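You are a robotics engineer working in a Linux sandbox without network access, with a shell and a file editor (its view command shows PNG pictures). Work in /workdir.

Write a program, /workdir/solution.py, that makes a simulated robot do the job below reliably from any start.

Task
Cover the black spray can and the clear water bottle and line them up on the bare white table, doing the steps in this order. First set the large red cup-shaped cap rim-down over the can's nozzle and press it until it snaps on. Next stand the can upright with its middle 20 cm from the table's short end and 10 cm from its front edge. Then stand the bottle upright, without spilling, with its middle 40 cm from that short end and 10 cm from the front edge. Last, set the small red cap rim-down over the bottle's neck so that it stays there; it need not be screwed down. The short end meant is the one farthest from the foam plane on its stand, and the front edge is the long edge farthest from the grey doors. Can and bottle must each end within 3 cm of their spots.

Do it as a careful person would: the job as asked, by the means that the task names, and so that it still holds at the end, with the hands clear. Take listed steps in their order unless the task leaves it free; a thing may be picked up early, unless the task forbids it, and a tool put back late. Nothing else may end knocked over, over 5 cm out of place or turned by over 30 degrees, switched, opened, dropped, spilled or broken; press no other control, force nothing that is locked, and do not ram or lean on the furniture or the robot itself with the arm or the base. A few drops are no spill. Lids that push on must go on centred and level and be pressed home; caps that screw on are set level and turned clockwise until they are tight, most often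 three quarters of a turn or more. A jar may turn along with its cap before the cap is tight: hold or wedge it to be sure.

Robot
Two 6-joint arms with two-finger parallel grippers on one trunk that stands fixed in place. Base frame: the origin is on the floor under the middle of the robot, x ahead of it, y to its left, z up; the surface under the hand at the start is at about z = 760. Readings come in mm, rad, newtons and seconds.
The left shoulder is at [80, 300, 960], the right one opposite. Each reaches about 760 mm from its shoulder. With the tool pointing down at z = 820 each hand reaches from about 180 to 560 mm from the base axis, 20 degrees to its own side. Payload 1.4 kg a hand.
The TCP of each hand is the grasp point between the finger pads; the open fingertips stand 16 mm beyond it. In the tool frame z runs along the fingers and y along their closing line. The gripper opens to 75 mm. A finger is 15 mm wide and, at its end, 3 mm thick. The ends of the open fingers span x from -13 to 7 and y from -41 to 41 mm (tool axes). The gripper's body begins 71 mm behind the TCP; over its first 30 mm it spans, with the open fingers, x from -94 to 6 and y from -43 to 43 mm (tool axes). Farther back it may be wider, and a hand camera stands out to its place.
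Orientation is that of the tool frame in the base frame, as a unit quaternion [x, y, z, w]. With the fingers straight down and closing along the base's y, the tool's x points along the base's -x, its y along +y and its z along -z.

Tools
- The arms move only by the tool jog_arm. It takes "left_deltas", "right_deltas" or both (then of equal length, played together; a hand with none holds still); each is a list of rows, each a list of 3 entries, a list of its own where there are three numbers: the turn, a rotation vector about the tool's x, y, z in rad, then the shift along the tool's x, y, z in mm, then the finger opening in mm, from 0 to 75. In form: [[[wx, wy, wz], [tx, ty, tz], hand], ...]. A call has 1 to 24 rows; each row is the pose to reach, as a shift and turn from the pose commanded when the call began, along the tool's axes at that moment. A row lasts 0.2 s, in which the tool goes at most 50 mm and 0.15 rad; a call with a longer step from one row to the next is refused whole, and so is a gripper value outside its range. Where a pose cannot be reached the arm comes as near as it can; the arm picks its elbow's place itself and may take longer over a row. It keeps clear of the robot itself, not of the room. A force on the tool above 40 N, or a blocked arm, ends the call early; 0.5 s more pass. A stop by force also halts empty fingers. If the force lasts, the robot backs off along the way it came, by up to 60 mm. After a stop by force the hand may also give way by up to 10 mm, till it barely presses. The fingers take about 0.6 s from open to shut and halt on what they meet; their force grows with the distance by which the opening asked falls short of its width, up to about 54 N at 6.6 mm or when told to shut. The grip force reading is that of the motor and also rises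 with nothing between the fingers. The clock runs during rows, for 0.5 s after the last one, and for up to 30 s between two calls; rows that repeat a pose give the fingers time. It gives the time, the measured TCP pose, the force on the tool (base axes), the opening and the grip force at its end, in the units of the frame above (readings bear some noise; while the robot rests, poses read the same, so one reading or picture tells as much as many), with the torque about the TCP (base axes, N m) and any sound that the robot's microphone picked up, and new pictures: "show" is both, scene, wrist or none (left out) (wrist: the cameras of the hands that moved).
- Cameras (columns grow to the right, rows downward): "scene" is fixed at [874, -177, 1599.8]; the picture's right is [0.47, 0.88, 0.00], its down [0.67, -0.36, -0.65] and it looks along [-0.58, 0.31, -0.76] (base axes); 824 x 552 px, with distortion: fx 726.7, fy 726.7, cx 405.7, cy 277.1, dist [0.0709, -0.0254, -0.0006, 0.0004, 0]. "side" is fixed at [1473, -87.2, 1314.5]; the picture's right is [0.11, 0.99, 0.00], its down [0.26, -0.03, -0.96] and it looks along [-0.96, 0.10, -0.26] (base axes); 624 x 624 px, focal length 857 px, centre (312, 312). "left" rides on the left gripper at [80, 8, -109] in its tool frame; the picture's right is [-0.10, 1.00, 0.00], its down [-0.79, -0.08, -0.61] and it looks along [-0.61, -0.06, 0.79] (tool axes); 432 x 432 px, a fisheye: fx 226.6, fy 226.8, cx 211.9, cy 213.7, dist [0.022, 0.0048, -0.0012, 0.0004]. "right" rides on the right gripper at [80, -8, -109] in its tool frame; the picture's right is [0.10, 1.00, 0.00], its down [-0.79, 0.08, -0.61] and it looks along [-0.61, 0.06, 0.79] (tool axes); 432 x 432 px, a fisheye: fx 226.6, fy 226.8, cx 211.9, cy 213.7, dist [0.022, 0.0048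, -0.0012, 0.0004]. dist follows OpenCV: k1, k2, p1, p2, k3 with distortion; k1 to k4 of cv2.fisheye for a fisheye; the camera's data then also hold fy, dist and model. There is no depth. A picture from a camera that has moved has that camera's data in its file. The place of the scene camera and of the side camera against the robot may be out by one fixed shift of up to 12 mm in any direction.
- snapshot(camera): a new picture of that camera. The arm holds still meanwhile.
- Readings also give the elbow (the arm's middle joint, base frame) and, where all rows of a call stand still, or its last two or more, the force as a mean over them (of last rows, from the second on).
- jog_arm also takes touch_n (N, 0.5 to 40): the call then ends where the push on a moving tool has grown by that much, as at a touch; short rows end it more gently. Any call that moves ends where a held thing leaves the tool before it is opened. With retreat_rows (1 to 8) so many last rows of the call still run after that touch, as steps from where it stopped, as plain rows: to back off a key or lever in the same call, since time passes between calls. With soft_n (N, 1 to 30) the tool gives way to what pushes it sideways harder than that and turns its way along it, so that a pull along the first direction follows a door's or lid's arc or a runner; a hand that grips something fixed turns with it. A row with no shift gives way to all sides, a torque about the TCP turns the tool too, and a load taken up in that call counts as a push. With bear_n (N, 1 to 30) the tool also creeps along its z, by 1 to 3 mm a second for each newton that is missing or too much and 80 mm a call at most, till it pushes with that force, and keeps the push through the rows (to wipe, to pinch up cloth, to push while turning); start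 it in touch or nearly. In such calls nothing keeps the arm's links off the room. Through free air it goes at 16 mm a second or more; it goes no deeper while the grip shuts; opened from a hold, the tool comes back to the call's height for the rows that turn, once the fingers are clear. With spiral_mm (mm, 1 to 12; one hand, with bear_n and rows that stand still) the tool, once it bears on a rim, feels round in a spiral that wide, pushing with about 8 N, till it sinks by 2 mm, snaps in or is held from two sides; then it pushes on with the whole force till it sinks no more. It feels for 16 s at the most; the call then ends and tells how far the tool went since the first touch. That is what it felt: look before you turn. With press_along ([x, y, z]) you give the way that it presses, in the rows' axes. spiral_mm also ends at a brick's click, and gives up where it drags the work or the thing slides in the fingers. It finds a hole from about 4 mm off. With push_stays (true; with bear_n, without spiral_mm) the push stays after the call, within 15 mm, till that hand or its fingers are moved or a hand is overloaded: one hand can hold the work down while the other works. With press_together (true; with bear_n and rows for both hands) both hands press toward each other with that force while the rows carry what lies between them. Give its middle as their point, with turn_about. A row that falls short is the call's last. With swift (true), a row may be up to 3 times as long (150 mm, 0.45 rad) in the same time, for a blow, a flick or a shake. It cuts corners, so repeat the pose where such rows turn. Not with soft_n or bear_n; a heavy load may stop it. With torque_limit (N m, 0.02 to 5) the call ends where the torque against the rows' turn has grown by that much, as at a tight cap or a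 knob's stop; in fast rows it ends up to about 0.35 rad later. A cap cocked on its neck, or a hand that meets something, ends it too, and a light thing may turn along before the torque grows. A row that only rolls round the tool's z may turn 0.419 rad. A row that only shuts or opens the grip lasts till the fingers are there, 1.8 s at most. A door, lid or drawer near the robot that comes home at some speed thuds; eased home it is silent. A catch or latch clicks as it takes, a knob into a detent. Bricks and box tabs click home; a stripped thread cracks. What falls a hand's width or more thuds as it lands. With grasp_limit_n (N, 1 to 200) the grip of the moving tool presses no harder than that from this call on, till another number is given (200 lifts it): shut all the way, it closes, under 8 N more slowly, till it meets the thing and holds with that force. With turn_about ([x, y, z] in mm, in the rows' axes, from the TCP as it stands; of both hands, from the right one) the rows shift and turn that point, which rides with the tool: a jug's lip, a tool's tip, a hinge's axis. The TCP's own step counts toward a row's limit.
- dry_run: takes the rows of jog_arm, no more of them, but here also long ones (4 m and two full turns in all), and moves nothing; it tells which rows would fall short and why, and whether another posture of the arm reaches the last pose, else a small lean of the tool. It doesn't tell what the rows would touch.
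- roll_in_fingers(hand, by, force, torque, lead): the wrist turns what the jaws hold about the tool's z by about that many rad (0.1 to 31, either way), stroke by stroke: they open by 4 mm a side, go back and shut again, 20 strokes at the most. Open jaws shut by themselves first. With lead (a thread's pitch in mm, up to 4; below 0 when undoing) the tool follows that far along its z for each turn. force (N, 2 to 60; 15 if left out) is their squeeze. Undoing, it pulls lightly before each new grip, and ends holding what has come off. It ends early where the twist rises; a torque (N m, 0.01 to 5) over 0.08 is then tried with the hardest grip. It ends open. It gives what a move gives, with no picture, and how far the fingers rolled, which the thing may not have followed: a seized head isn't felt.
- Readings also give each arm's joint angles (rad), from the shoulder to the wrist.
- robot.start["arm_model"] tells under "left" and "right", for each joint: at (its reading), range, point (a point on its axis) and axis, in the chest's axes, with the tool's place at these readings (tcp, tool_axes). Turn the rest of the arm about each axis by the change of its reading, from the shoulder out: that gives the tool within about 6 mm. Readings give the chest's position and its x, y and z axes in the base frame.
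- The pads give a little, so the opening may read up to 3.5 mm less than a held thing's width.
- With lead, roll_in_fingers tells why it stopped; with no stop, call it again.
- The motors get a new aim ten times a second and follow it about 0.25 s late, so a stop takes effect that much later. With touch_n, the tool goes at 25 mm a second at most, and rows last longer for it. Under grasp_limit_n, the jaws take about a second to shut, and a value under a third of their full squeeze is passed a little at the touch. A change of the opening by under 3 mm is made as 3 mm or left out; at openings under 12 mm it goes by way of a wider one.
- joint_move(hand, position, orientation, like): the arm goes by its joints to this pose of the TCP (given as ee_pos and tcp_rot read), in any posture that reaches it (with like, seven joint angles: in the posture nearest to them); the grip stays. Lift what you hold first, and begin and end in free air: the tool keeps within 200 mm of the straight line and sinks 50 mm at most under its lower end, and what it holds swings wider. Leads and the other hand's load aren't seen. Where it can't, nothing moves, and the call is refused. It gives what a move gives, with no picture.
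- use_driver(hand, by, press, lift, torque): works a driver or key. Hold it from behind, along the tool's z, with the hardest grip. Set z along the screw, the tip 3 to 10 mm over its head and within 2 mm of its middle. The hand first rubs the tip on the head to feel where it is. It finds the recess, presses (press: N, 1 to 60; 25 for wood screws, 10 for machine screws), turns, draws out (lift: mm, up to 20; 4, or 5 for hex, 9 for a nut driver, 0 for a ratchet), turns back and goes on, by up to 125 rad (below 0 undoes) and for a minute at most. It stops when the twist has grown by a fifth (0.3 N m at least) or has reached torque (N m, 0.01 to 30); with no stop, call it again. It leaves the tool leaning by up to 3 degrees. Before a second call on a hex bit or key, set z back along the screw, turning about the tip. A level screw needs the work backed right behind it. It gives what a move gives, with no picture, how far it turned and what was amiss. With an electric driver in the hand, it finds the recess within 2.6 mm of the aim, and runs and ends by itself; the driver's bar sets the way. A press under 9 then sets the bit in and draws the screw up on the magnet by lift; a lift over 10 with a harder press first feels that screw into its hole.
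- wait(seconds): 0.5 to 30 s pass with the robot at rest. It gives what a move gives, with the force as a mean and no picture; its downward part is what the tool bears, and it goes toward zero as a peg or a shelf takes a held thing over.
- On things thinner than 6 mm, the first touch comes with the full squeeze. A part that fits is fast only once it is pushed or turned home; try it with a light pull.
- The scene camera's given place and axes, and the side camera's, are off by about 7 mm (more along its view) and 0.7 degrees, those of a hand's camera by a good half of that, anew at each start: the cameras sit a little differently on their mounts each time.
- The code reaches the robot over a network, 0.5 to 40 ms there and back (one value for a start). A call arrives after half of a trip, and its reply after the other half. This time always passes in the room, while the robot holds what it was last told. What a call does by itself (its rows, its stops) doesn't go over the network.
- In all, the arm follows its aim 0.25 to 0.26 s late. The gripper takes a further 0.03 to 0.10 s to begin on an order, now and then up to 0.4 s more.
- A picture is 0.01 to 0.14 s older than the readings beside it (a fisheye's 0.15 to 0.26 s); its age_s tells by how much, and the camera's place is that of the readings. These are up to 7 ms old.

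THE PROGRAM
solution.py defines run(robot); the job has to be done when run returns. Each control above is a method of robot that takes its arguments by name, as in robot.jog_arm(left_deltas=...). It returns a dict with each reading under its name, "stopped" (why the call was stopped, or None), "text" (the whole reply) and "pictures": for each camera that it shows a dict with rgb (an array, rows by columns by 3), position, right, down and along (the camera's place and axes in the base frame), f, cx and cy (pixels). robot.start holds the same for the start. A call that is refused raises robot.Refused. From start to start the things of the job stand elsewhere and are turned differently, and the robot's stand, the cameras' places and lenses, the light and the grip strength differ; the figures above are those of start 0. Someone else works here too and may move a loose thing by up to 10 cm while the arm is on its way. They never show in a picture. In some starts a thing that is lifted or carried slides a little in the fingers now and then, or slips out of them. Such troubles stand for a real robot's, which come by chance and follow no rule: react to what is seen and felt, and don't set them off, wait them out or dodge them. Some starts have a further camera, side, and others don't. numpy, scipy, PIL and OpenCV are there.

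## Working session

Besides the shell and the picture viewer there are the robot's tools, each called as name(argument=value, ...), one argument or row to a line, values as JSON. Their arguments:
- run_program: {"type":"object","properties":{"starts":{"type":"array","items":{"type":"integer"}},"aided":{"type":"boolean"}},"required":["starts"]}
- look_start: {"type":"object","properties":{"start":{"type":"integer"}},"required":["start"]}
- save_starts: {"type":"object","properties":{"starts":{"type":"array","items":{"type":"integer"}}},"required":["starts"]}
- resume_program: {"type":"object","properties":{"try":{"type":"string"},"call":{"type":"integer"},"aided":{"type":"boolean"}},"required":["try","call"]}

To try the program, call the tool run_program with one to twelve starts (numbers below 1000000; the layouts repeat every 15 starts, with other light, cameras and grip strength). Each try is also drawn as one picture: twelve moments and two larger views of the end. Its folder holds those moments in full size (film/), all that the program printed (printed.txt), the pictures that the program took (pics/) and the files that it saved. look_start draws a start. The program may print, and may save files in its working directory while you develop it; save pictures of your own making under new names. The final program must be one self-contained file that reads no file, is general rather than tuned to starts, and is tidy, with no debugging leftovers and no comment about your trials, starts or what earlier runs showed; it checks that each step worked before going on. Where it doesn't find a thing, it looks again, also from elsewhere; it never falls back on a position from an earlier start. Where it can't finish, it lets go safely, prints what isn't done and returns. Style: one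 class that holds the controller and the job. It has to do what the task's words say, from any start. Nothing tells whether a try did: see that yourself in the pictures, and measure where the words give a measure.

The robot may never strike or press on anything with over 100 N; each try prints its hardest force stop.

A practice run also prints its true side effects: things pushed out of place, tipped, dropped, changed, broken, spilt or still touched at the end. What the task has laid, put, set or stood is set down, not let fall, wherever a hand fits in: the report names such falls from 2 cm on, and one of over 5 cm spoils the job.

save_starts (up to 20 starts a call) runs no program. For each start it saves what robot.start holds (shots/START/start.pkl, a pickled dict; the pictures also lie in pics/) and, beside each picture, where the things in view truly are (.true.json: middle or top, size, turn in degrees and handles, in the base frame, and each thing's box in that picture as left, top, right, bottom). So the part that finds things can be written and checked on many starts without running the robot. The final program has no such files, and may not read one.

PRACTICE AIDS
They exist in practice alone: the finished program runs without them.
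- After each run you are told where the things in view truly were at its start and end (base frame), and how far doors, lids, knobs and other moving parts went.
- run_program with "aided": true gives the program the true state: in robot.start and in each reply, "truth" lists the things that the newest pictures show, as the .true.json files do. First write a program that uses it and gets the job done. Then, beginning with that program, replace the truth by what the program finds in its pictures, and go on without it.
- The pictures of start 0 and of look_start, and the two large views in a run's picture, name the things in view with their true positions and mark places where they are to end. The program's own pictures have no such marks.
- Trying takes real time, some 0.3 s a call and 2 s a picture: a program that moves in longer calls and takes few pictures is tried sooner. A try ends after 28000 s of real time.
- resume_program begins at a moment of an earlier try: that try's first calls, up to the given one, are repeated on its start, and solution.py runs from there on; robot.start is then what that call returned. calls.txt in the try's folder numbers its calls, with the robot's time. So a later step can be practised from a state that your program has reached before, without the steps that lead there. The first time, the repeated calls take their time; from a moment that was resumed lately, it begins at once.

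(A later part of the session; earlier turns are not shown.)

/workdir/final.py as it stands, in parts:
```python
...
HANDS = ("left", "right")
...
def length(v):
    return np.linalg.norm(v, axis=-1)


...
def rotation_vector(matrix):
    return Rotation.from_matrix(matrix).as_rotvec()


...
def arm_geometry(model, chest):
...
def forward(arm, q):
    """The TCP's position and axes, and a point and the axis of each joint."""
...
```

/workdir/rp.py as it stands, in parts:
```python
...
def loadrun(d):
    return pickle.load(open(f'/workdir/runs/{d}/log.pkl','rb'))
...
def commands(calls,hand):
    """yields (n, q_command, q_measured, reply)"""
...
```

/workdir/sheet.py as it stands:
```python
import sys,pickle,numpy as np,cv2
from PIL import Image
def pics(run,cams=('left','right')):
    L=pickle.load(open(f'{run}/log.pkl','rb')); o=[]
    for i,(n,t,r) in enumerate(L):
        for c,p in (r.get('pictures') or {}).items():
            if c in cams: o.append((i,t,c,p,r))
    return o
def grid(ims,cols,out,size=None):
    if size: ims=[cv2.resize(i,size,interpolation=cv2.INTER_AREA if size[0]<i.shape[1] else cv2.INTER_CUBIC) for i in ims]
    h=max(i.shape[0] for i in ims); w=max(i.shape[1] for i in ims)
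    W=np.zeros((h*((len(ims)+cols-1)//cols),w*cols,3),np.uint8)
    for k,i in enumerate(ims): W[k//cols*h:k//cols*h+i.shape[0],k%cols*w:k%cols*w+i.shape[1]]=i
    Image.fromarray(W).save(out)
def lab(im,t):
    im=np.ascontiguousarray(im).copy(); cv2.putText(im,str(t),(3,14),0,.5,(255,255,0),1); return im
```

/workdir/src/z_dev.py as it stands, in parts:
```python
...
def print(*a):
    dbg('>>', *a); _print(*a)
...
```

```bash
cd /workdir && cat lg.sh build.sh ed.py rp.py t3.py; ls runs | tail -20; sh lg.sh 015_start5 | head -150
```

```text
# short view of logs: drops plain looks and settles
for d in "$@"; do echo "== $d"; grep -vE '^ +0 +0   find|  settle|  lowering|  centred' runs/$d/log.txt | awk '!/  look/ || /T([2-9]|[1-9][0-9])/ || /NONE/' | cut -c1-150; done
cd /workdir; cat src/[a-f]_*.py > final.py; cp final.py solution.py
[ "$1" = dev ] && cat src/z_dev.py $2 >> solution.py
python -m py_compile solution.py
def sub(f,a,b):
    f={'a':'a_head','b':'b_geom','c':'c_vision','d':'d_estimate','e':'e_motion','f':'f_job','z':'z_dev'}.get(f,f); f=f'/workdir/src/{f}.py'
    s=open(f).read(); assert s.count(a)==1,(f,s.count(a),a); open(f,'w').write(s.replace(a,b))
# replay helper
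import sys,pickle,time
exec(open('/workdir/final.py').read())
from sheet import grid,lab
np.set_printoptions(precision=2,suppress=True,linewidth=190)
import __main__
def loadrun(d):
    return pickle.load(open(f'/workdir/runs/{d}/log.pkl','rb'))
def truth(calls,n):
    T={}
    for name,k,r in calls[:n+1]:
        for t in r.get('truth') or []:
            m={'spray can':'can','water bottle':'bottle'}.get(t['name'],t['name'])
            if m=='lid': m='big cap' if t['size'][0]>50 else 'small cap'
            T[m]=t
    return T
def restore(calls,snaps,n):
    s=[s for s in snaps if s[0]<=n][-1]; j=Job.__new__(Job); vars(j).update(pickle.loads(s[2])); j.robot=None
    if j.things['can'].grip[1]>150: j.things['can']=CAPPED_CAN
    for k in j.things:
        if j.things[k] is not CAPPED_CAN: j.things[k]=THINGS[k]
    pics={}
    for name,k,r in calls[max(0,s[0]-len(s[1])+1):s[0]+1]: pics.update(r.get('pictures') or {})
    j.views=[make_view(k,p) for k,p in pics.items()]
    for v in j.views: j.aim_view(v); v.rgb=pics[v.name]['rgb']
    return j,s[0]
def overlay(j,v,names,centre,half=50,z=6,edges=True):
    c=project(v,centre[None])[0][0].round().astype(int); x0,y0=c-half
    im=cv2.warpAffine(v.rgb,np.array([[z,0,(-x0+.5)*z-.5],[0,z,(-y0+.5)*z-.5]],float),(2*half*z,2*half*z),flags=cv2.INTER_CUBIC)
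    for n in names:
        m=j.outline(v,n,*j.frame(n)[:2])
        if m is None: continue
        off,f=find_edges(v,m,3)
        for p,o,ff,nn in zip(m.pixels,off,f,m.normals):
            cv2.circle(im,tuple(((p-[x0,y0]+.5)*z).astype(int)),2,(0,255,0) if ff else (255,255,0),-1)
            if ff and edges: cv2.circle(im,tuple(((p+o*nn-[x0,y0]+.5)*z).astype(int)),1,(0,255,255),-1)
    return im
def commands(calls,hand):
    """yields (n, q_command, q_measured, reply)"""
    st=calls[0][2]; arm=arm_geometry(st['arm_model'][hand],np.array(st['chest position'])); cmd=None
    for n,(name,k,r) in enumerate(calls):
        if name=='joint_move' and k['hand']==hand: cmd=(np.array(k['position']),Rotation.from_quat(k['orientation']).as_matrix())
        elif name=='jog_arm' and hand+'_deltas' in k:
            w,t,_=k[hand+'_deltas'][-1]; cmd=(cmd[0]+cmd[1]@t,cmd[1]@rotation(w))
        else: continue
        yield n,inverse(arm,*cmd),inverse(arm,np.array(r[hand+'_ee_pos']),Rotation.from_quat(r[hand+'_tcp_rot']).as_matrix()),r
def spheres(j,v,hand,half=130,z=3,off=(-30,0,-70)):
    p,R,_=j.frame(hand); arm=j.arms[hand]; cs,rs=arm_spheres(arm,inverse(arm,p,R),arm.width)
    c=project(v,(p+R@off)[None])[0][0].round().astype(int); x0,y0=c-half
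    im=cv2.warpAffine((255*(v.rgb/255.)**.6).astype(np.uint8),np.array([[z,0,(-x0+.5)*z-.5],[0,z,(-y0+.5)*z-.5]],float),(int(2*half*z),int(2*half*z)),flags=cv2.INTER_CUBIC)
    mask=np.zeros(im.shape[:2],np.uint8)
    for ce,r in zip(cs,rs):
        d=ce-v.position; D=length(d); a=unit(np.cross(d,[.1,.2,1])); b=unit(np.cross(d,a)); t=np.linspace(0,6.28,30)[:,None]
        if D<r*1.2: continue
        ring=ce-d*r*r/D/D+r*np.sqrt(1-r*r/D/D)*(np.cos(t)*a+np.sin(t)*b)
        cv2.fillPoly(mask,[((project(v,ring)[0]-[x0,y0]+.5)*z).astype(np.int32)],255)
    cv2.drawContours(im,cv2.findContours(mask,cv2.RETR_LIST,cv2.CHAIN_APPROX_NONE)[0],-1,(0,255,0),1)
    for q in project(v,p+np.array(list(product((-94,6),(-43,43),(-71,-101))))@R.T)[0]: cv2.circle(im,tuple(((q-[x0,y0]+.5)*z).astype(int)),3,(255,0,255),-1)
    return im
exec(open('rp.py').read())
np.set_printoptions(precision=1,suppress=True,linewidth=190,formatter={'float':'{:6.1f}'.format})
run,h=sys.argv[1:3]; R_=list(map(int,sys.argv[3:]))
calls,snaps=loadrun(run)
st=calls[0][2]; arm=arm_geometry(st['arm_model'][h],np.array(st['chest position']))
for n,c,q,r in commands(calls,h):
    if any(a<=n<=b for a,b in zip(R_[::2],R_[1::2])):
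        (pc,Rc,_,_),(p,R,_,_)=forward(arm,c),forward(arm,q)
        print(n,len(calls[n][1].get(h+'_deltas',[])),'%.1f'%r['t'],'off %.1f %.3f'%(length(pc-p),length(rotation_vector(Rc@R.T))),'lag',((c-q)*1e3)[1:4],'p',p,'pc',pc,r[h+'_ft_force'],r[h+'_grip_width'],'S' if r['stopped'] else '')
010_start20
010_start24
010_start27
010_start3
010_start4
010_start8
011_start0
011_start3
011_start4
012_start4
013_start0
014_start0
014_start11
014_start4
015_start1
015_start10
015_start11
015_start2
015_start3
015_start5
== 015_start5
  8    12 PICK can left [668. 119. 890. -17.   0.  55.] -> [373.  95. 890. -33.   0.  55.] cost 3.33
 24    37 picked w 65.10 miss [-0.3  0.4 -1.1]
 34    48   find bottle False [690.4   2.7 760.2]
 43    59 RELEASE can [373.6  94.6 760.8] felt -0.21
 51    67 PICK big cap left [587. 248. 797.  -6.   0.  20.] -> [371.  96. 944. -33.   0.  20.] cost 1.64
 63    83 picked w 59.50 miss [ 0.6  0.3 -1.7]
 66    85   look le+sc big<z2.8 t7.7>[-1.6 -1.5 -0.9]T2 sma[-2.3 -2.  -0.3] can[-2.2 -0.8  0.8] bot[-1.9 -2.1  0.9]
 69    92   look le big<z202.8 t0.7>[-2.7  0.2 -0.7]T9 sma?[-2.2 -2.  -0.3] can[-2.1 -0.8  0.8] bot?[-1.8 -2.1  0.9]
 71    94   look le big<z187.0 t9.0>[-3.1 -0.7  0.2]T9 sma?[-2.2 -2.1 -0.3] can[-2.  -0.8  0.8] bot?[-1.8 -2.2  0.9]
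 81   105   press -3.00 off [-0.8  0.1  2.1]
 82   106   press -7.00 off [-0.3  0.3  2.3]
 83   108 HEARD/STOP snap None
 83   108   press -11.00 off [-0.8  0.5  1.4]
 84   110 RELEASE big cap [371.3  95.9 908.3] felt 0.36
 91   116 PICK can left [371.  96. 938. -33.   0.  30.] -> [358. 200. 938. -19.   0.  30.] cost 0.92
107   134 picked w 64.80 miss [ 0.5 -0.4  2.6]
120   147 RELEASE can [354.3 200.9 760.2] felt 1.56
128   153 PICK bottle right [691.   3. 995.  26.   0.  70.] -> [359.  -1. 995.  30.   0.  70.] cost 5.60
139   173 picked w 27.90 miss [-0.   0.1 -2.6]
140   177 HEARD/STOP None stopped in row 14 (right hand): the arm was blocked; the commanded pose is now the measured one
141   178 >> Starting this step again: right arm: stopped in row 14 (right hand): the arm was blocked; the commanded pose is now the measured one
159   200 RELEASE bottle [676.7  -1.6 761.8] felt 0.24
166   208 PICK bottle right [677.  -2. 995.  26.   0.  70.] -> [359.  -1. 995.  30.   0.  70.] cost 5.05
182   232 picked w 27.90 miss [-0.4  0.7 -1.8]
184   237 HEARD/STOP None stopped in row 3 (right hand): the arm was blocked; the commanded pose is now the measured one
185   238 >> Starting this step again: right arm: stopped in row 3 (right hand): the arm was blocked; the commanded pose is now the measured one
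201   257 HEARD/STOP None stopped in row 3 (right hand): the arm was blocked; the commanded pose is now the measured one
202   258 >> Starting this step again: right arm: stopped in row 3 (right hand): the arm was blocked; the commanded pose is now the measured one
217   275 HEARD/STOP None stopped in row 3 (right hand): the arm was blocked; the commanded pose is now the measured one
218   276 >> Starting this step again: right arm: stopped in row 3 (right hand): the arm was blocked; the commanded pose is now the measured one
232   292 HEARD/STOP None stopped in row 3 (right hand): the arm was blocked; the commanded pose is now the measured one
233   293 >> Starting this step again: right arm: stopped in row 3 (right hand): the arm was blocked; the commanded pose is now the measured one
248   311 HEARD/STOP None stopped in row 3 (right hand): the arm was blocked; the commanded pose is now the measured one
249   312 >> Starting this step again: right arm: stopped in row 3 (right hand): the arm was blocked; the commanded pose is now the measured one
257   322 HEARD/STOP None stopped in row 3 (right hand): the arm was blocked; the commanded pose is now the measured one
258   323 >> Starting this step again: right arm: stopped in row 3 (right hand): the arm was blocked; the commanded pose is now the measured one
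266   334 HEARD/STOP None stopped in row 4 (right hand): the arm was blocked; the commanded pose is now the measured one
267   335 >> Starting this step again: right arm: stopped in row 4 (right hand): the arm was blocked; the commanded pose is now the measured one
285   358 RELEASE bottle [642.6 -14.1 759.9] felt -0.31
292   365 PICK bottle right [640. -17. 995.  26.   0.  60.] -> [359.  -1. 995.  45.   0.  60.] cost 3.77
307   387 picked w 27.90 miss [-0.5 -0.  -0.4]
309   392 HEARD/STOP None stopped in row 3 (right hand): the arm was blocked; the commanded pose is now the measured one
310   393 >> Starting this step again: right arm: stopped in row 3 (right hand): the arm was blocked; the commanded pose is now the measured one
327   413 HEARD/STOP None stopped in row 3 (right hand): the arm was blocked; the commanded pose is now the measured one
328   414 >> Starting this step again: right arm: stopped in row 3 (right hand): the arm was blocked; the commanded pose is now the measured one
343   433 RELEASE bottle [614.3 -25.2 760. ] felt 0.26
350   440 PICK bottle right [612. -26. 995.  26.   0.  55.] -> [360.  -1. 995.  45.   0.  55.] cost 3.25
367   461 picked w 27.90 miss [-0.8  0.6 -1.7]
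385   482 RELEASE bottle [354.   -3.8 759.4] felt 1.00
393   488 PICK small cap right [ 544. -142.  781.   18.    0.   30.] -> [ 351.   -9. 1009.   45.    0.   30.] cost 0.50
408   508 picked w 33.80 miss [-1.2  0.1 -1. ]
415   521 observer [ 292.   79. 1079.  -60.   -0.   65.]
421   524 >> LIMIT
421   524 cpu 37.10 pics 99
```

```bash
cd /workdir && python t3.py 015_start5 right 138 160 180 202 305 330 365 375
```

```text
138 3 171.9 off 7.3 0.016 lag [   7.6    1.2    7.0] p [ 696.9   11.8 1007.6] pc [ 696.1   12.0 1000.3] [1.7, 0.8, 1.1] 56.1 
139 3 173.4 off 5.2 0.009 lag [   5.9    2.0    0.6] p [ 696.6   11.1 1005.4] pc [ 696.1   12.0 1000.3] [-5.8, -2.4, -0.3] 27.9 
140 14 177.3 off 94.1 0.258 lag [ -52.6  -44.6 -161.0] p [ 692.6    9.5 1005.9] pc [ 704.4   15.7 1099.1] [-0.3, 0.1, 0.0] 27.9 S
141 0 178.0 off 0.4 0.002 lag [  -1.1    1.8   -2.3] p [ 692.5    9.5 1005.5] pc [ 692.6    9.5 1005.9] [0.4, 0.9, -0.3] 27.9 
142 4 179.4 off 12.2 0.014 lag [ -21.0    2.8    3.9] p [ 684.6    5.3 1006.1] pc [ 682.8    4.7 1018.1] [9.8, 4.7, 1.4] 27.9 
143 3 180.5 off 17.1 0.017 lag [ -29.3    1.2   11.2] p [ 684.3    5.5 1006.3] pc [ 681.6    4.2 1023.1] [6.3, 2.8, -1.7] 27.9 
144 3 181.6 off 21.2 0.027 lag [ -32.9   -1.4    8.0] p [ 682.9    4.7 1006.5] pc [ 680.5    3.6 1027.5] [8.6, 3.9, -1.4] 27.9 
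145 3 182.8 off 24.1 0.042 lag [ -33.2   -0.1   -8.2] p [ 681.7    4.4 1006.6] pc [ 680.9    3.8 1030.7] [2.4, 2.4, -2.5] 27.6 
146 4 184.1 off 31.5 0.063 lag [ -34.0  -10.1  -18.4] p [ 681.4    3.7 1007.1] pc [ 682.3    4.3 1038.6] [6.6, 2.8, -2.0] 27.6 
147 3 185.3 off 39.3 0.082 lag [ -35.2  -22.2  -23.8] p [ 681.6    3.4 1007.3] pc [ 683.6    5.1 1046.5] [0.6, 0.7, -4.7] 27.6 
148 3 186.4 off 46.9 0.112 lag [ -36.9  -22.9  -51.2] p [ 680.0    3.2 1007.1] pc [ 684.6    6.0 1053.7] [0.3, 0.0, -4.1] 27.6 
149 4 187.7 off 58.0 0.148 lag [ -39.9  -27.7  -79.9] p [ 680.2    2.4 1007.5] pc [ 687.0    7.2 1064.9] [-3.0, -1.2, -6.5] 27.6 
151 4 189.2 off 40.0 0.109 lag [ -12.6  -38.4  -57.6] p [ 680.5    3.4 1006.0] pc [ 688.8    8.2 1044.8] [-8.6, -4.0, -4.9] 27.6 
152 3 190.3 off 44.7 0.128 lag [ -20.5  -25.4  -82.2] p [ 682.0    4.6 1006.3] pc [ 691.0    9.5 1049.8] [-6.6, -4.5, -5.8] 27.6 
153 4 191.7 off 51.3 0.153 lag [ -32.4   -8.3 -111.9] p [ 683.1    4.5 1006.4] pc [ 692.5   10.1 1056.6] [-4.3, -2.5, -3.7] 27.6 
154 4 193.0 off 57.4 0.148 lag [ -40.1  -22.4  -85.7] p [ 686.0    7.5 1007.8] pc [ 693.1   10.7 1064.6] [8.2, 4.6, -2.1] 27.6 
155 4 194.3 off 55.1 0.138 lag [ -45.9  -13.1  -79.1] p [ 685.7    6.7 1007.7] pc [ 691.4    9.1 1062.4] [-0.5, -0.7, -5.3] 27.6 
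156 3 195.5 off 55.0 0.129 lag [ -49.6  -15.1  -64.3] p [ 685.9    6.1 1007.6] pc [ 690.0    8.1 1062.5] [7.8, 3.8, -3.8] 27.6 
157 3 196.6 off 53.9 0.118 lag [ -52.1  -16.5  -48.9] p [ 685.7    6.2 1007.6] pc [ 688.3    7.5 1061.4] [6.9, 3.6, -3.7] 27.6 
158 3 197.8 off 52.4 0.110 lag [ -53.0  -16.1  -41.2] p [ 684.7    6.1 1007.5] pc [ 686.7    6.8 1059.9] [2.9, 1.7, -5.1] 27.6 
159 8 199.9 off 11.9 0.023 lag [ -16.6    1.4   -6.1] p [ 682.0    5.2 1005.7] pc [ 682.0    4.6 1017.5] [8.7, 4.4, 1.0] 27.6 
160 3 201.2 off 11.7 0.022 lag [ -16.6    1.2   -4.8] p [ 682.0    5.5 1005.9] pc [ 682.0    4.6 1017.5] [7.4, 3.3, 1.1] 55.8 
181 3 230.3 off 7.1 0.016 lag [   9.5   -3.3    9.9] p [ 682.5    4.5 1007.4] pc [ 682.9    3.0 1000.4] [-1.9, -1.0, 0.6] 55.8 
182 3 231.8 off 5.5 0.007 lag [   6.5    5.5   -7.3] p [ 681.9    3.8 1005.8] pc [ 682.9    3.0 1000.4] [-6.8, -2.2, 0.5] 27.9 
183 14 235.2 off 81.8 0.216 lag [ -44.7  -48.8 -122.8] p [ 682.5    2.1 1015.6] pc [ 692.3    7.2 1096.6] [-7.4, -3.0, -8.7] 27.9 
184 3 236.8 off 89.2 0.249 lag [ -44.5  -50.3 -153.7] p [ 678.1    1.3 1006.5] pc [ 692.0    8.1 1094.4] [-1.2, -0.8, -1.3] 28.2 S
185 0 237.6 off 0.5 0.003 lag [   0.9    0.5   -4.3] p [ 677.6    1.1 1006.4] pc [ 678.1    1.3 1006.5] [4.9, 2.2, 1.4] 27.9 
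186 4 238.9 off 11.9 0.017 lag [ -24.4   10.7   -2.6] p [ 669.4   -2.1 1006.9] pc [ 667.7   -4.0 1018.6] [7.9, 4.5, 1.0] 27.9 
187 3 240.1 off 17.3 0.024 lag [ -29.1    3.1    2.5] p [ 668.5   -3.6 1007.3] pc [ 666.7   -5.2 1024.4] [6.0, 3.3, -1.9] 27.9 
188 3 241.2 off 22.2 0.030 lag [ -29.0  -12.3   12.0] p [ 667.4   -4.2 1007.5] pc [ 666.2   -5.4 1029.7] [5.4, 3.4, -3.0] 27.9 
189 3 242.3 off 25.4 0.038 lag [ -30.2  -16.1    8.9] p [ 667.1   -4.4 1007.4] pc [ 666.5   -5.2 1032.8] [-0.1, 0.7, -3.9] 27.9 
190 3 243.4 off 29.8 0.056 lag [ -30.6  -17.4   -7.6] p [ 666.3   -5.1 1007.9] pc [ 667.3   -4.6 1037.6] [0.6, 0.1, -3.9] 27.9 
191 4 244.8 off 37.8 0.080 lag [ -34.5  -21.1  -24.4] p [ 666.1   -4.9 1008.2] pc [ 668.8   -3.5 1045.9] [-1.4, 0.5, -5.6] 27.9 
192 4 246.1 off 46.2 0.112 lag [ -39.3  -18.0  -54.1] p [ 665.6   -5.3 1008.5] pc [ 670.3   -2.6 1054.4] [1.9, 0.8, -5.6] 27.9 
193 4 247.5 off 56.9 0.147 lag [ -45.3  -18.4  -82.5] p [ 665.7   -5.2 1008.7] pc [ 672.3   -1.4 1065.1] [2.7, 1.1, -4.1] 27.9 
195 4 248.9 off 39.4 0.106 lag [ -12.6  -39.4  -54.2] p [ 664.9   -5.6 1006.5] pc [ 674.2   -1.4 1044.5] [-8.5, -2.9, -5.6] 27.9 
196 3 250.1 off 43.5 0.124 lag [ -14.8  -34.7  -75.0] p [ 666.0   -5.5 1006.9] pc [ 676.7   -0.4 1048.7] [-8.9, -4.5, -5.6] 27.9 
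197 4 251.4 off 49.3 0.146 lag [ -16.8  -33.6  -96.1] p [ 666.3   -5.4 1007.4] pc [ 678.5    0.6 1054.7] [-1.2, -0.2, -2.8] 27.9 
198 4 252.7 off 55.4 0.167 lag [ -21.0  -31.8 -114.3] p [ 667.0   -5.2 1007.5] pc [ 680.2    1.6 1060.9] [-4.1, -1.0, -4.4] 27.9 
199 4 254.1 off 60.9 0.179 lag [ -25.4  -35.3 -118.3] p [ 667.9   -3.9 1007.7] pc [ 681.2    2.3 1066.8] [-2.3, -0.9, -4.1] 27.9 
200 3 255.2 off 64.1 0.187 lag [ -28.2  -35.7 -123.3] p [ 667.9   -3.8 1007.8] pc [ 681.6    2.1 1070.1] [-4.7, -1.9, -3.9] 27.9 
201 3 256.8 off 69.8 0.203 lag [ -34.8  -33.1 -135.3] p [ 667.5   -3.6 1005.4] pc [ 681.9    1.9 1073.5] [-0.6, -0.3, -0.5] 27.9 S
202 0 257.6 off 0.4 0.003 lag [   1.0   -5.0    7.0] p [ 667.6   -3.3 1005.2] pc [ 667.5   -3.6 1005.4] [-0.9, -1.3, 0.5] 27.9 
306 3 385.9 off 7.7 0.009 lag [   7.9    9.9   -9.5] p [ 643.6   -9.7 1005.4] pc [ 643.6   -8.8  997.8] [1.3, -0.4, 1.6] 55.8 
307 3 387.3 off 7.7 0.009 lag [   7.9    9.9   -9.4] p [ 643.7   -9.9 1005.4] pc [ 643.6   -8.8  997.8] [0.8, 0.3, 0.9] 27.9 
308 13 390.4 off 72.1 0.209 lag [ -52.6  -19.1 -137.1] p [ 645.9   -9.3 1026.9] pc [ 658.0   -2.2 1097.6] [-5.9, -2.7, -8.8] 27.9 
309 3 392.1 off 93.8 0.283 lag [ -66.2  -21.0 -195.6] p [ 637.7  -13.7 1006.0] pc [ 657.5   -2.4 1097.0] [-1.0, 0.3, -1.0] 27.6 S
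310 0 392.8 off 1.9 0.007 lag [   0.2   -1.3   -6.0] p [ 636.7  -14.3 1004.5] pc [ 637.7  -13.7 1006.0] [-2.7, -0.7, -0.3] 27.9 
311 5 394.4 off 12.2 0.019 lag [ -28.3   14.2   -4.5] p [ 624.8  -20.4 1006.2] pc [ 621.9  -21.2 1018.0] [7.5, 4.7, 0.6] 27.9 
312 3 395.5 off 18.2 0.027 lag [ -38.5   13.5   -1.8] p [ 623.6  -20.0 1006.5] pc [ 620.1  -21.8 1024.3] [6.2, 3.0, -1.6] 27.9 
313 3 396.6 off 20.6 0.032 lag [ -33.3   -2.3    3.4] p [ 621.3  -21.7 1006.5] pc [ 619.4  -22.5 1027.0] [7.5, 3.8, -1.9] 27.9 
314 3 397.8 off 24.1 0.038 lag [ -31.9  -14.5    8.7] p [ 621.1  -21.7 1006.6] pc [ 620.1  -22.0 1030.7] [3.7, 1.6, -3.9] 27.9 
315 3 398.9 off 28.6 0.060 lag [ -30.1  -18.1  -12.2] p [ 618.5  -23.0 1006.1] pc [ 620.9  -21.7 1034.6] [-2.1, -1.1, -5.6] 27.9 
316 4 400.3 off 38.7 0.093 lag [ -34.9  -23.3  -34.7] p [ 618.5  -22.7 1006.5] pc [ 624.2  -20.1 1044.7] [-2.0, -2.0, -5.9] 27.9 
317 4 401.6 off 49.7 0.134 lag [ -40.5  -22.9  -70.4] p [ 617.7  -23.4 1006.7] pc [ 627.3  -18.8 1055.2] [3.0, 1.3, -4.6] 27.9 
318 5 403.1 off 62.8 0.178 lag [ -46.9  -26.4 -104.3] p [ 618.1  -23.8 1007.2] pc [ 631.2  -16.9 1068.2] [0.8, 0.1, -6.5] 27.9 
320 4 404.6 off 49.0 0.140 lag [ -22.5  -39.9  -77.8] p [ 618.4  -23.6 1006.3] pc [ 632.1  -16.6 1052.8] [-8.3, -3.3, -7.6] 27.9 
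321 3 405.7 off 54.0 0.160 lag [ -29.7  -31.4  -98.7] p [ 620.6  -22.9 1006.4] pc [ 635.1  -14.9 1057.8] [-7.9, -3.6, -8.0] 27.9 
322 4 407.1 off 59.8 0.175 lag [ -34.7  -33.1 -107.3] p [ 621.9  -22.6 1006.6] pc [ 636.6  -13.6 1063.9] [-2.8, -1.5, -5.7] 27.9 
323 3 408.2 off 63.6 0.186 lag [ -37.4  -34.5 -113.7] p [ 621.9  -22.2 1007.0] pc [ 636.9  -12.6 1068.0] [3.4, 1.3, -2.8] 27.9 
324 3 409.4 off 66.3 0.191 lag [ -41.9  -34.7 -113.8] p [ 622.9  -21.4 1007.5] pc [ 637.3  -12.0 1071.6] [3.7, 1.7, -4.0] 27.9 
325 3 410.5 off 68.3 0.194 lag [ -45.2  -34.9 -113.7] p [ 622.7  -21.0 1007.4] pc [ 636.8  -11.9 1073.6] [-1.0, -0.1, -6.4] 27.9 
326 3 411.6 off 70.1 0.198 lag [ -48.4  -34.5 -114.1] p [ 622.8  -21.2 1007.5] pc [ 636.5  -12.1 1075.7] [-3.0, -1.8, -7.7] 27.9 
327 3 413.3 off 74.8 0.208 lag [ -52.8  -37.6 -117.6] p [ 621.5  -20.7 1004.9] pc [ 636.2  -12.2 1077.7] [-0.5, -0.7, -1.4] 27.9 S
328 0 414.0 off 0.2 0.003 lag [   0.3   -1.7    1.9] p [ 621.6  -20.8 1004.7] pc [ 621.5  -20.7 1004.9] [0.5, 0.4, -0.1] 27.9 
329 4 415.4 off 10.9 0.015 lag [ -14.1   -8.4    7.2] p [ 620.2  -20.8 1005.2] pc [ 619.6  -21.0 1016.1] [4.4, 2.2, 0.2] 27.9 
330 3 416.5 off 16.8 0.032 lag [ -22.0   -6.6   -3.3] p [ 619.1  -21.5 1005.6] pc [ 619.2  -21.1 1022.4] [3.9, 1.0, -2.1] 27.9 
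366 3 459.7 off 6.3 0.011 lag [  12.5   -3.3    0.5] p [ 616.9  -20.3 1004.1] pc [ 618.0  -20.2  997.8] [-2.7, -0.1, 0.0] 55.8 
367 3 461.1 off 5.4 0.006 lag [   8.0    3.4   -6.0] p [ 616.9  -20.0 1003.1] pc [ 618.0  -20.2  997.8] [-4.4, -3.0, 0.4] 27.9 
368 12 464.0 off 70.8 0.202 lag [ -46.8  -41.1 -113.7] p [ 619.3  -20.3 1020.0] pc [ 634.3  -12.5 1088.7] [-5.4, -3.9, -8.6] 27.9 
369 3 465.2 off 68.6 0.193 lag [ -42.9  -46.2 -103.7] p [ 619.2  -19.7 1019.8] pc [ 633.6  -11.7 1086.4] [-0.5, 0.2, -6.6] 27.9 
372 13 468.6 off 66.4 0.207 lag [ -61.4  -19.4 -125.3] p [ 495.1   -5.2 1018.9] pc [ 507.5    5.8 1083.2] [6.0, 3.6, -4.9] 27.9 
375 13 472.0 off 56.6 0.194 lag [ -54.7  -16.4 -122.3] p [ 369.3    9.8 1021.9] pc [ 379.4   22.6 1076.0] [4.1, 3.0, -5.7] 27.6 
```

```bash
cd /workdir && cat > t8.py <<'EOF'
exec(open('rp.py').read())
import glob,os
np.set_printoptions(precision=1,suppress=True,linewidth=190,formatter={'float':'{:6.1f}'.format})
rows=[]
for d in sorted(glob.glob('runs/01[1-9]_*'))+sorted(glob.glob('runs/0[2-9]*_*')):
    if not os.path.exists(d+'/log.pkl'): continue
    try: calls,snaps=loadrun(d[5:])
    except Exception as e: print(d,e); continue
    st=calls[0][2]
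    for h in HANDS:
        arm=arm_geometry(st['arm_model'][h],np.array(st['chest position'])); prev=None
        for n,c,q,r in commands(calls,h):
            (pc,Rc,_,_),(p,R,_,_)=forward(arm,c),forward(arm,q)
            if prev is not None:
                pp,Rp,pcp,Rcp=prev
                ref=(pp,Rp) if r['stopped'] else (p,R)
                rows.append((d[5:],h,n,len(calls[n][1].get(h+'_deltas',[])),length(pc-ref[0]),length(rotation_vector(Rc@ref[1].T)),length(pc-pcp),length(rotation_vector(Rc@Rcp.T)),length(p-pp),length(rotation_vector(R@Rp.T)),length(pcp-pp),length(rotation_vector(Rcp@Rp.T)),bool(r['stopped'])))
            prev=p,R,pc,Rc
pickle.dump(rows,open('t8.pkl','wb'))
for r in sorted(rows,key=lambda r:-r[5]):
    if r[5]>0.185 or r[4]>68 or r[-1]: print('%-12s %-5s %3d rows %2d off %5.1f %.3f  cmd %5.1f %.3f  moved %5.1f %.3f  before %5.1f %.3f'%r[:-1],'STOP' if r[-1] else '')
EOF
python t8.py | head -150
```

```text
015_start10  left   95 rows  5 off  76.0 0.264  cmd  17.3 0.061  moved   2.5 0.008  before  61.2 0.212 
014_start4   right 225 rows  3 off 101.9 0.258  cmd   2.8 0.004  moved   3.8 0.006  before 102.9 0.254 
014_start4   right 182 rows  3 off 107.2 0.256  cmd   8.1 0.008  moved   5.9 0.030  before  99.6 0.248 STOP
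014_start4   right 224 rows  3 off 102.9 0.254  cmd   2.2 0.001  moved   0.5 0.002  before 100.7 0.251 
014_start4   right 222 rows  3 off  99.9 0.251  cmd   6.3 0.011  moved   0.7 0.011  before  93.9 0.246 
014_start4   right 223 rows  3 off 100.7 0.251  cmd   5.9 0.006  moved   5.0 0.006  before  99.9 0.251 
014_start4   right 143 rows  3 off 100.0 0.249  cmd   1.4 0.004  moved   4.2 0.013  before 101.0 0.249 STOP
014_start4   right 142 rows 14 off 101.0 0.249  cmd 110.7 0.253  moved   4.3 0.007  before   5.7 0.013 
014_start4   right 181 rows  3 off  99.6 0.248  cmd   1.1 0.003  moved   0.5 0.004  before  99.2 0.246 
014_start4   right 221 rows  3 off  93.9 0.246  cmd   2.6 0.005  moved   0.8 0.002  before  91.8 0.241 
014_start4   right 180 rows 14 off  99.2 0.246  cmd 108.8 0.250  moved   5.2 0.006  before   4.5 0.008 
014_start4   right 220 rows 14 off  91.8 0.241  cmd 105.2 0.246  moved   8.0 0.008  before   5.8 0.011 
014_start4   right 200 rows  3 off  95.0 0.240  cmd   2.4 0.003  moved   0.1 0.000  before  92.7 0.237 
014_start4   right 228 rows 12 off  82.8 0.239  cmd 110.8 0.218  moved 111.3 0.198  before 101.9 0.258 
014_start4   right 199 rows  3 off  92.7 0.237  cmd   3.9 0.009  moved   0.5 0.005  before  89.2 0.232 
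014_start4   right 161 rows  3 off  87.1 0.237  cmd   1.4 0.002  moved   0.7 0.000  before  85.8 0.235 
014_start4   right 160 rows  3 off  85.8 0.235  cmd   2.4 0.004  moved   0.5 0.000  before  83.7 0.231 
014_start4   right 198 rows  3 off  89.2 0.232  cmd   4.9 0.014  moved   0.6 0.003  before  84.5 0.221 
014_start4   right 159 rows  3 off  83.7 0.231  cmd   3.4 0.005  moved   1.1 0.001  before  80.9 0.225 
015_start2   left   49 rows  4 off  73.0 0.230  cmd  15.4 0.050  moved   2.0 0.003  before  59.7 0.182 
014_start4   right 158 rows  4 off  80.9 0.225  cmd   6.4 0.021  moved   1.8 0.013  before  75.0 0.218 
014_start4   right 197 rows  3 off  84.5 0.221  cmd   3.8 0.010  moved   1.0 0.005  before  80.7 0.210 
014_start4   right 231 rows 12 off  67.8 0.220  cmd 116.2 0.211  moved 115.9 0.208  before  82.8 0.239 
014_start4   left   92 rows  4 off  62.2 0.219  cmd  13.6 0.050  moved   2.1 0.008  before  50.7 0.178 
014_start4   right 157 rows  4 off  75.0 0.218  cmd   8.4 0.028  moved   1.1 0.005  before  67.0 0.194 
015_start5   right 183 rows 14 off  81.8 0.216  cmd  96.7 0.220  moved  10.0 0.004  before   5.5 0.007 
015_start5   right 140 rows 14 off  94.1 0.215  cmd  99.2 0.224  moved   4.3 0.043  before   5.2 0.009 STOP
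015_start10  right 147 rows 13 off  71.5 0.215  cmd 115.3 0.051  moved 116.3 0.044  before  76.3 0.210 
014_start4   right 191 rows  3 off  80.6 0.215  cmd   7.0 0.010  moved   1.7 0.015  before  74.8 0.190 
015_start10  left   94 rows  5 off  61.2 0.212  cmd  23.6 0.082  moved   1.5 0.003  before  38.9 0.133 
013_start0   left  104 rows 13 off  66.5 0.211  cmd 126.4 0.086  moved 128.8 0.079  before  69.6 0.198 
015_start10  right 144 rows  3 off  76.3 0.210  cmd   0.6 0.002  moved   1.0 0.006  before  75.8 0.206 
014_start4   right 196 rows  3 off  80.7 0.210  cmd   3.9 0.010  moved   0.2 0.003  before  77.0 0.201 
014_start0   left  118 rows 13 off  65.6 0.210  cmd 127.7 0.087  moved 129.8 0.080  before  68.0 0.196 
015_start5   right 342 rows  4 off  69.9 0.210  cmd   6.3 0.023  moved   3.3 0.009  before  66.5 0.195 
015_start5   right 308 rows 13 off  72.1 0.209  cmd 101.0 0.231  moved  21.6 0.015  before   7.7 0.009 
015_start5   right 309 rows  3 off  71.3 0.208  cmd   0.8 0.003  moved  22.9 0.075  before  72.1 0.209 STOP
015_start5   right 184 rows  3 off  79.6 0.208  cmd   2.4 0.012  moved  10.1 0.041  before  81.8 0.216 STOP
015_start5   right 372 rows 13 off  66.4 0.207  cmd 127.3 0.167  moved 124.9 0.156  before  68.6 0.193 
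015_start10  right 143 rows 12 off  75.8 0.206  cmd  94.9 0.227  moved  14.2 0.015  before   5.8 0.009 
014_start0   left  114 rows 12 off  70.1 0.202  cmd  92.2 0.220  moved  17.4 0.008  before   5.2 0.011 
015_start5   right 368 rows 12 off  70.8 0.202  cmd  92.7 0.220  moved  17.1 0.015  before   5.4 0.006 
015_start5   right 327 rows  3 off  72.1 0.201  cmd   2.1 0.004  moved   2.9 0.007  before  70.1 0.198 STOP
014_start4   right 195 rows  3 off  77.0 0.201  cmd   3.6 0.009  moved   0.5 0.000  before  73.7 0.192 
013_start0   left  101 rows  3 off  69.6 0.198  cmd   0.9 0.004  moved   1.5 0.003  before  67.9 0.196 
015_start5   right 217 rows  3 off  65.2 0.198  cmd   4.9 0.016  moved   2.6 0.008  before  60.3 0.182 STOP
015_start5   right 326 rows  3 off  70.1 0.198  cmd   2.1 0.003  moved   0.2 0.000  before  68.3 0.194 
015_start11  right 179 rows  3 off  67.0 0.197  cmd   1.3 0.002  moved   0.4 0.000  before  66.9 0.197 
015_start11  right 178 rows 11 off  66.9 0.197  cmd  85.5 0.212  moved  18.6 0.014  before   1.5 0.004 
013_start0   left  100 rows 12 off  67.9 0.196  cmd  91.3 0.220  moved  20.8 0.017  before   3.6 0.008 
014_start4   right 237 rows  3 off  54.0 0.196  cmd   3.7 0.004  moved   3.0 0.005  before  54.1 0.190 
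015_start1   right 133 rows 11 off  66.1 0.196  cmd 107.2 0.182  moved 103.2 0.180  before  60.9 0.179 
015_start5   right 378 rows  3 off  58.3 0.196  cmd   2.3 0.007  moved   0.1 0.000  before  56.6 0.194 
015_start5   right 201 rows  3 off  67.4 0.196  cmd   3.4 0.009  moved   2.4 0.008  before  64.1 0.187 STOP
014_start0   left  115 rows  3 off  68.0 0.196  cmd   1.0 0.005  moved   2.2 0.012  before  70.1 0.202 
015_start5   right 341 rows  4 off  66.5 0.195  cmd   6.0 0.021  moved   0.2 0.002  before  60.8 0.174 
014_start4   right 241 rows  3 off  54.4 0.195  cmd   1.4 0.005  moved   1.4 0.007  before  53.7 0.194 
015_start1   right 129 rows 11 off  68.6 0.194  cmd  87.0 0.210  moved  14.4 0.008  before   4.5 0.008 
015_start5   right 325 rows  3 off  68.3 0.194  cmd   2.1 0.003  moved   0.5 0.000  before  66.3 0.191 
014_start4   right 156 rows  4 off  67.0 0.194  cmd   8.7 0.029  moved   1.9 0.003  before  59.5 0.168 
015_start5   right 375 rows 13 off  56.6 0.194  cmd 129.4 0.155  moved 126.7 0.170  before  66.4 0.207 
014_start4   right 240 rows  3 off  53.7 0.194  cmd   2.3 0.007  moved   1.8 0.005  before  53.3 0.193 
014_start4   right 239 rows  3 off  53.3 0.193  cmd   6.9 0.003  moved   5.5 0.004  before  54.0 0.196 
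015_start5   right 266 rows  4 off  68.9 0.193  cmd  11.5 0.037  moved   2.7 0.007  before  57.3 0.157 STOP
014_start0   left  121 rows  9 off  59.2 0.193  cmd  80.6 0.097  moved  78.9 0.100  before  65.6 0.210 
015_start3   right 147 rows 10 off  67.2 0.193  cmd  81.5 0.197  moved  10.7 0.004  before   4.3 0.006 
015_start11  right 182 rows 10 off  59.9 0.193  cmd  89.8 0.017  moved  88.0 0.011  before  67.0 0.197 
015_start5   right 369 rows  3 off  68.6 0.193  cmd   2.6 0.006  moved   0.6 0.004  before  70.8 0.202 
014_start4   right 194 rows  3 off  73.7 0.192  cmd   3.9 0.010  moved   0.4 0.001  before  69.9 0.184 
015_start5   right 324 rows  3 off  66.3 0.191  cmd   3.6 0.010  moved   1.4 0.006  before  63.6 0.186 
014_start4   right 234 rows 12 off  54.1 0.190  cmd 115.0 0.208  moved 111.4 0.206  before  67.8 0.220 
014_start4   right 190 rows  3 off  74.8 0.190  cmd   8.9 0.019  moved   0.5 0.006  before  66.0 0.177 
015_start1   right 136 rows 11 off  59.4 0.190  cmd 108.3 0.174  moved 107.4 0.176  before  66.1 0.196 
015_start5   right 257 rows  3 off  72.3 0.189  cmd   8.0 0.020  moved   3.3 0.004  before  64.3 0.169 STOP
015_start3   right 148 rows  3 off  65.1 0.188  cmd   1.1 0.003  moved   2.1 0.007  before  67.2 0.193 
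015_start5   right 284 rows  3 off  64.7 0.188  cmd   3.9 0.010  moved   1.2 0.008  before  61.5 0.185 
013_start0   left  110 rows  8 off  56.6 0.187  cmd  69.7 0.134  moved  67.0 0.143  before  54.8 0.180 
015_start5   right 226 rows  3 off  71.5 0.187  cmd   7.6 0.018  moved   0.4 0.000  before  64.3 0.170 
015_start10  right 156 rows  3 off  53.9 0.187  cmd   6.8 0.001  moved   6.3 0.000  before  53.5 0.187 
015_start5   right 200 rows  3 off  64.1 0.187  cmd   3.4 0.009  moved   0.1 0.004  before  60.9 0.179 
015_start10  right 154 rows  3 off  53.5 0.187  cmd   4.5 0.003  moved   1.7 0.006  before  55.3 0.184 
015_start10  right 150 rows 12 off  55.4 0.187  cmd 117.0 0.049  moved 115.6 0.053  before  71.5 0.215 
015_start5   right 379 rows  3 off  55.2 0.187  cmd   3.7 0.009  moved   0.3 0.000  before  58.3 0.196 
015_start2   right 107 rows  3 off  56.6 0.187  cmd   0.5 0.004  moved   0.1 0.002  before  56.4 0.183 
015_start5   right 323 rows  3 off  63.6 0.186  cmd   4.3 0.013  moved   0.6 0.003  before  59.8 0.175 
015_start3   right 152 rows 13 off  55.2 0.186  cmd 126.0 0.284  moved 122.7 0.273  before  65.9 0.186 
015_start3   right 149 rows  3 off  65.9 0.186  cmd   2.2 0.003  moved   1.1 0.004  before  65.1 0.188 
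015_start5   right 384 rows  3 off  53.9 0.185  cmd   1.3 0.004  moved   0.3 0.002  before  54.0 0.185 
015_start1   right 144 rows  3 off  55.2 0.185  cmd   6.6 0.001  moved   7.4 0.004  before  54.0 0.183 
014_start4   right 193 rows  3 off  69.9 0.184  cmd  11.6 0.012  moved   1.8 0.020  before  80.6 0.215 
015_start5   right 248 rows  3 off  65.2 0.176  cmd   1.1 0.003  moved   2.9 0.007  before  64.4 0.178 STOP
015_start5   right 232 rows  3 off  64.0 0.170  cmd   3.2 0.012  moved   2.8 0.015  before  60.8 0.158 STOP
```

```bash
cd /workdir && cat > t8.py <<'EOF'
exec(open('rp.py').read())
import glob,os
np.set_printoptions(precision=1,suppress=True,linewidth=190,formatter={'float':'{:5.0f}'.format})
rows=[]
for d in ['runs/014_start4','runs/015_start5','runs/015_start10','runs/015_start2']:
    calls,snaps=loadrun(d[5:])
    st=calls[0][2]
    for h in HANDS:
        arm=arm_geometry(st['arm_model'][h],np.array(st['chest position'])); prev=None
        for n,c,q,r in commands(calls,h):
            if prev is not None:
                ref=prev if r['stopped'] else q
                off=length(forward(arm,c)[0]-forward(arm,ref)[0])
                if off>66 or r['stopped']: rows.append((d[9:],n,len(calls[n][1].get(h+'_deltas',[])),off,(c-ref)*1e3,np.array(r[h+'_ft_force']),'%.2f'%length(np.array(r[h+'_wrist_torque'])),'STOP' if r['stopped'] else ''))
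            prev=q
for r in sorted(rows,key=lambda r:r[4][3]): print(*r[:3],'%.0f'%r[3],*r[4:])
EOF
python t8.py; cat runs/015_start5/printed.txt | tail -12 | cut -c1-200
```

```text
start4 157 4 75 [    0   -42   -24  -152    -1     1] [   -2    -0    -5] 0.15 
start4 161 3 87 [    2   -54   -31  -151    -1     4] [   -7    -2    -8] 0.09 
start4 160 3 86 [    1   -51   -33  -151    -1     3] [   -6    -1    -7] 0.06 
start4 159 3 84 [    2   -48   -33  -150    -0     2] [   -9    -3    -8] 0.07 
start4 158 4 81 [    2   -43   -38  -145     1     2] [    2    -0    -5] 0.07 
start5 217 3 65 [   -1   -39   -15  -143     1    -7] [   -1     0     0] 0.14 STOP
start4 221 3 94 [   -2   -66   -38  -142    -5     3] [    2     1    -7] 0.07 
start4 228 12 83 [   -2   -61   -35  -141    14     4] [    5     2    -7] 0.08 
start4 225 3 102 [   -1   -77   -40  -141    -3     0] [    4     1    -8] 0.02 
start5 309 3 71 [   -1   -56   -11  -140    -0    -0] [   -1     0    -1] 0.11 STOP
start5 308 13 72 [   -1   -53   -19  -137     2    -2] [   -6    -3    -9] 0.10 
start4 231 12 68 [   -0   -49   -31  -137    19     3] [    5     3    -6] 0.07 
start4 198 3 89 [   -1   -69   -26  -137    -6     1] [    7     2    -6] 0.09 
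start5 342 4 70 [   -0   -45   -28  -136     4    -3] [   -6    -3    -8] 0.10 
start4 220 14 92 [    0   -56   -51  -134    -1     2] [    2    -0    -6] 0.07 
start4 156 4 67 [    1   -36   -24  -134     2    -0] [   -1    -1    -5] 0.12 
start4 199 3 93 [   -0   -71   -32  -134    -3     2] [    5     2    -6] 0.04 
start4 197 3 84 [   -1   -67   -21  -133    -6     3] [   -2     0    -8] 0.14 
start4 222 3 100 [   -2   -73   -46  -133    -1     2] [   -0    -0    -7] 0.07 
start4 200 3 95 [    0   -72   -37  -131    -1     2] [    7     2    -7] 0.08 
start4 143 3 100 [   -1   -62   -57  -130     3     0] [   -4    -3    -2] 0.04 STOP
start5 201 3 67 [    1   -31   -36  -128    -2     7] [   -1    -0    -0] 0.20 STOP
start4 191 3 81 [    2   -58   -29  -128     5     8] [   -6    -2    -8] 0.16 
start4 142 14 101 [   -1   -65   -55  -128     3     4] [   -1    -2    -9] 0.10 
start4 223 3 101 [   -1   -71   -52  -128     0     3] [    3    -1    -7] 0.09 
start10 147 13 71 [   -5   -57   -32  -127    -1     4] [    5     2    -6] 0.05 
start4 224 3 103 [   -0   -74   -54  -126     2     2] [    2     1    -8] 0.07 
start5 372 13 66 [   -1   -61   -19  -125    10     8] [    6     4    -5] 0.08 
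start4 181 3 100 [   -2   -66   -57  -125    -2     2] [    2    -0    -8] 0.04 
start5 183 14 82 [   -0   -45   -49  -123     2     5] [   -7    -3    -9] 0.17 
start4 196 3 81 [   -2   -59   -30  -121    -9     2] [    3     1    -5] 0.09 
start5 266 4 69 [   -1   -48   -25  -120     0    -6] [   -0    -1    -1] 0.16 STOP
start5 341 4 67 [   -0   -39   -37  -119     4    -5] [   -6    -3    -8] 0.07 
start10 144 3 76 [   -2   -50   -42  -118    -2    -0] [   -3    -2    -8] 0.05 
start4 180 14 99 [   -1   -60   -68  -118    -1     4] [    4     2   -10] 0.08 
start4 182 3 107 [   -3   -75   -66  -115    -5     4] [  -12    -4    -3] 0.07 STOP
start4 195 3 77 [   -1   -55   -30  -115    -6     1] [    1     1    -6] 0.16 
start5 327 3 72 [   -2   -52   -34  -115     1    -8] [   -0    -1    -1] 0.05 STOP
start5 326 3 70 [   -2   -48   -35  -114     1    -7] [   -3    -2    -8] 0.13 
start10 143 12 76 [   -2   -53   -39  -114    -3     1] [    3     1    -7] 0.03 
start5 324 3 66 [   -2   -42   -35  -114     1    -6] [    4     2    -4] 0.06 
start5 368 12 71 [    1   -47   -41  -114     5     3] [   -5    -4    -9] 0.14 
start5 325 3 68 [   -2   -45   -35  -114     1    -7] [   -1    -0    -6] 0.08 
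start5 184 3 80 [   -0   -40   -57  -110     5    -3] [   -1    -1    -1] 0.14 STOP
start4 194 3 74 [   -0   -51   -33  -109    -3     3] [    7     3    -3] 0.15 
start5 257 3 72 [    1   -63   -18  -108     7    -6] [   -1    -1    -0] 0.11 STOP
start4 193 3 70 [    1   -49   -29  -106    -0     4] [    8     3    -3] 0.20 
start5 226 3 71 [    1   -53   -29  -105     7    -5] [   -1    -1    -7] 0.24 
start5 369 3 69 [   -0   -43   -46  -104     2     0] [   -0     0    -7] 0.04 
start5 248 3 65 [    1   -44   -31  -101    14    -8] [   -1    -1    -1] 0.14 STOP
start4 190 3 75 [    1   -47   -47   -96     3     7] [   -6    -2    -8] 0.16 
start4 152 4 67 [    0   -51   -25   -91     4    -2] [   -1    -1    -6] 0.26 
start5 232 3 64 [    0   -32   -49   -89     8    -2] [   -1    -1     0] 0.12 STOP
start5 140 14 94 [   -1   -33  -120   -62    -0     1] [   -0     0     0] 0.19 STOP
start2 49 4 73 [   -2    93    56    81     3    -0] [    2    -0    15] 0.09 
start10 95 5 76 [    0    74    58   129    54    -4] [   -1     1    13] 0.14 
Starting this step again: right arm: stopped in row 14 (right hand): the arm was blocked; the commanded pose is now the measured one
Starting this step again: right arm: stopped in row 3 (right hand): the arm was blocked; the commanded pose is now the measured one
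Starting this step again: right arm: stopped in row 3 (right hand): the arm was blocked; the commanded pose is now the measured one
Starting this step again: right arm: stopped in row 3 (right hand): the arm was blocked; the commanded pose is now the measured one
Starting this step again: right arm: stopped in row 3 (right hand): the arm was blocked; the commanded pose is now the measured one
Starting this step again: right arm: stopped in row 3 (right hand): the arm was blocked; the commanded pose is now the measured one
Starting this step again: right arm: stopped in row 3 (right hand): the arm was blocked; the commanded pose is now the measured one
Starting this step again: right arm: stopped in row 4 (right hand): the arm was blocked; the commanded pose is now the measured one
Starting this step again: right arm: stopped in row 3 (right hand): the arm was blocked; the commanded pose is now the measured one
Starting this step again: right arm: stopped in row 3 (right hand): the arm was blocked; the commanded pose is now the measured one
LIMIT
```

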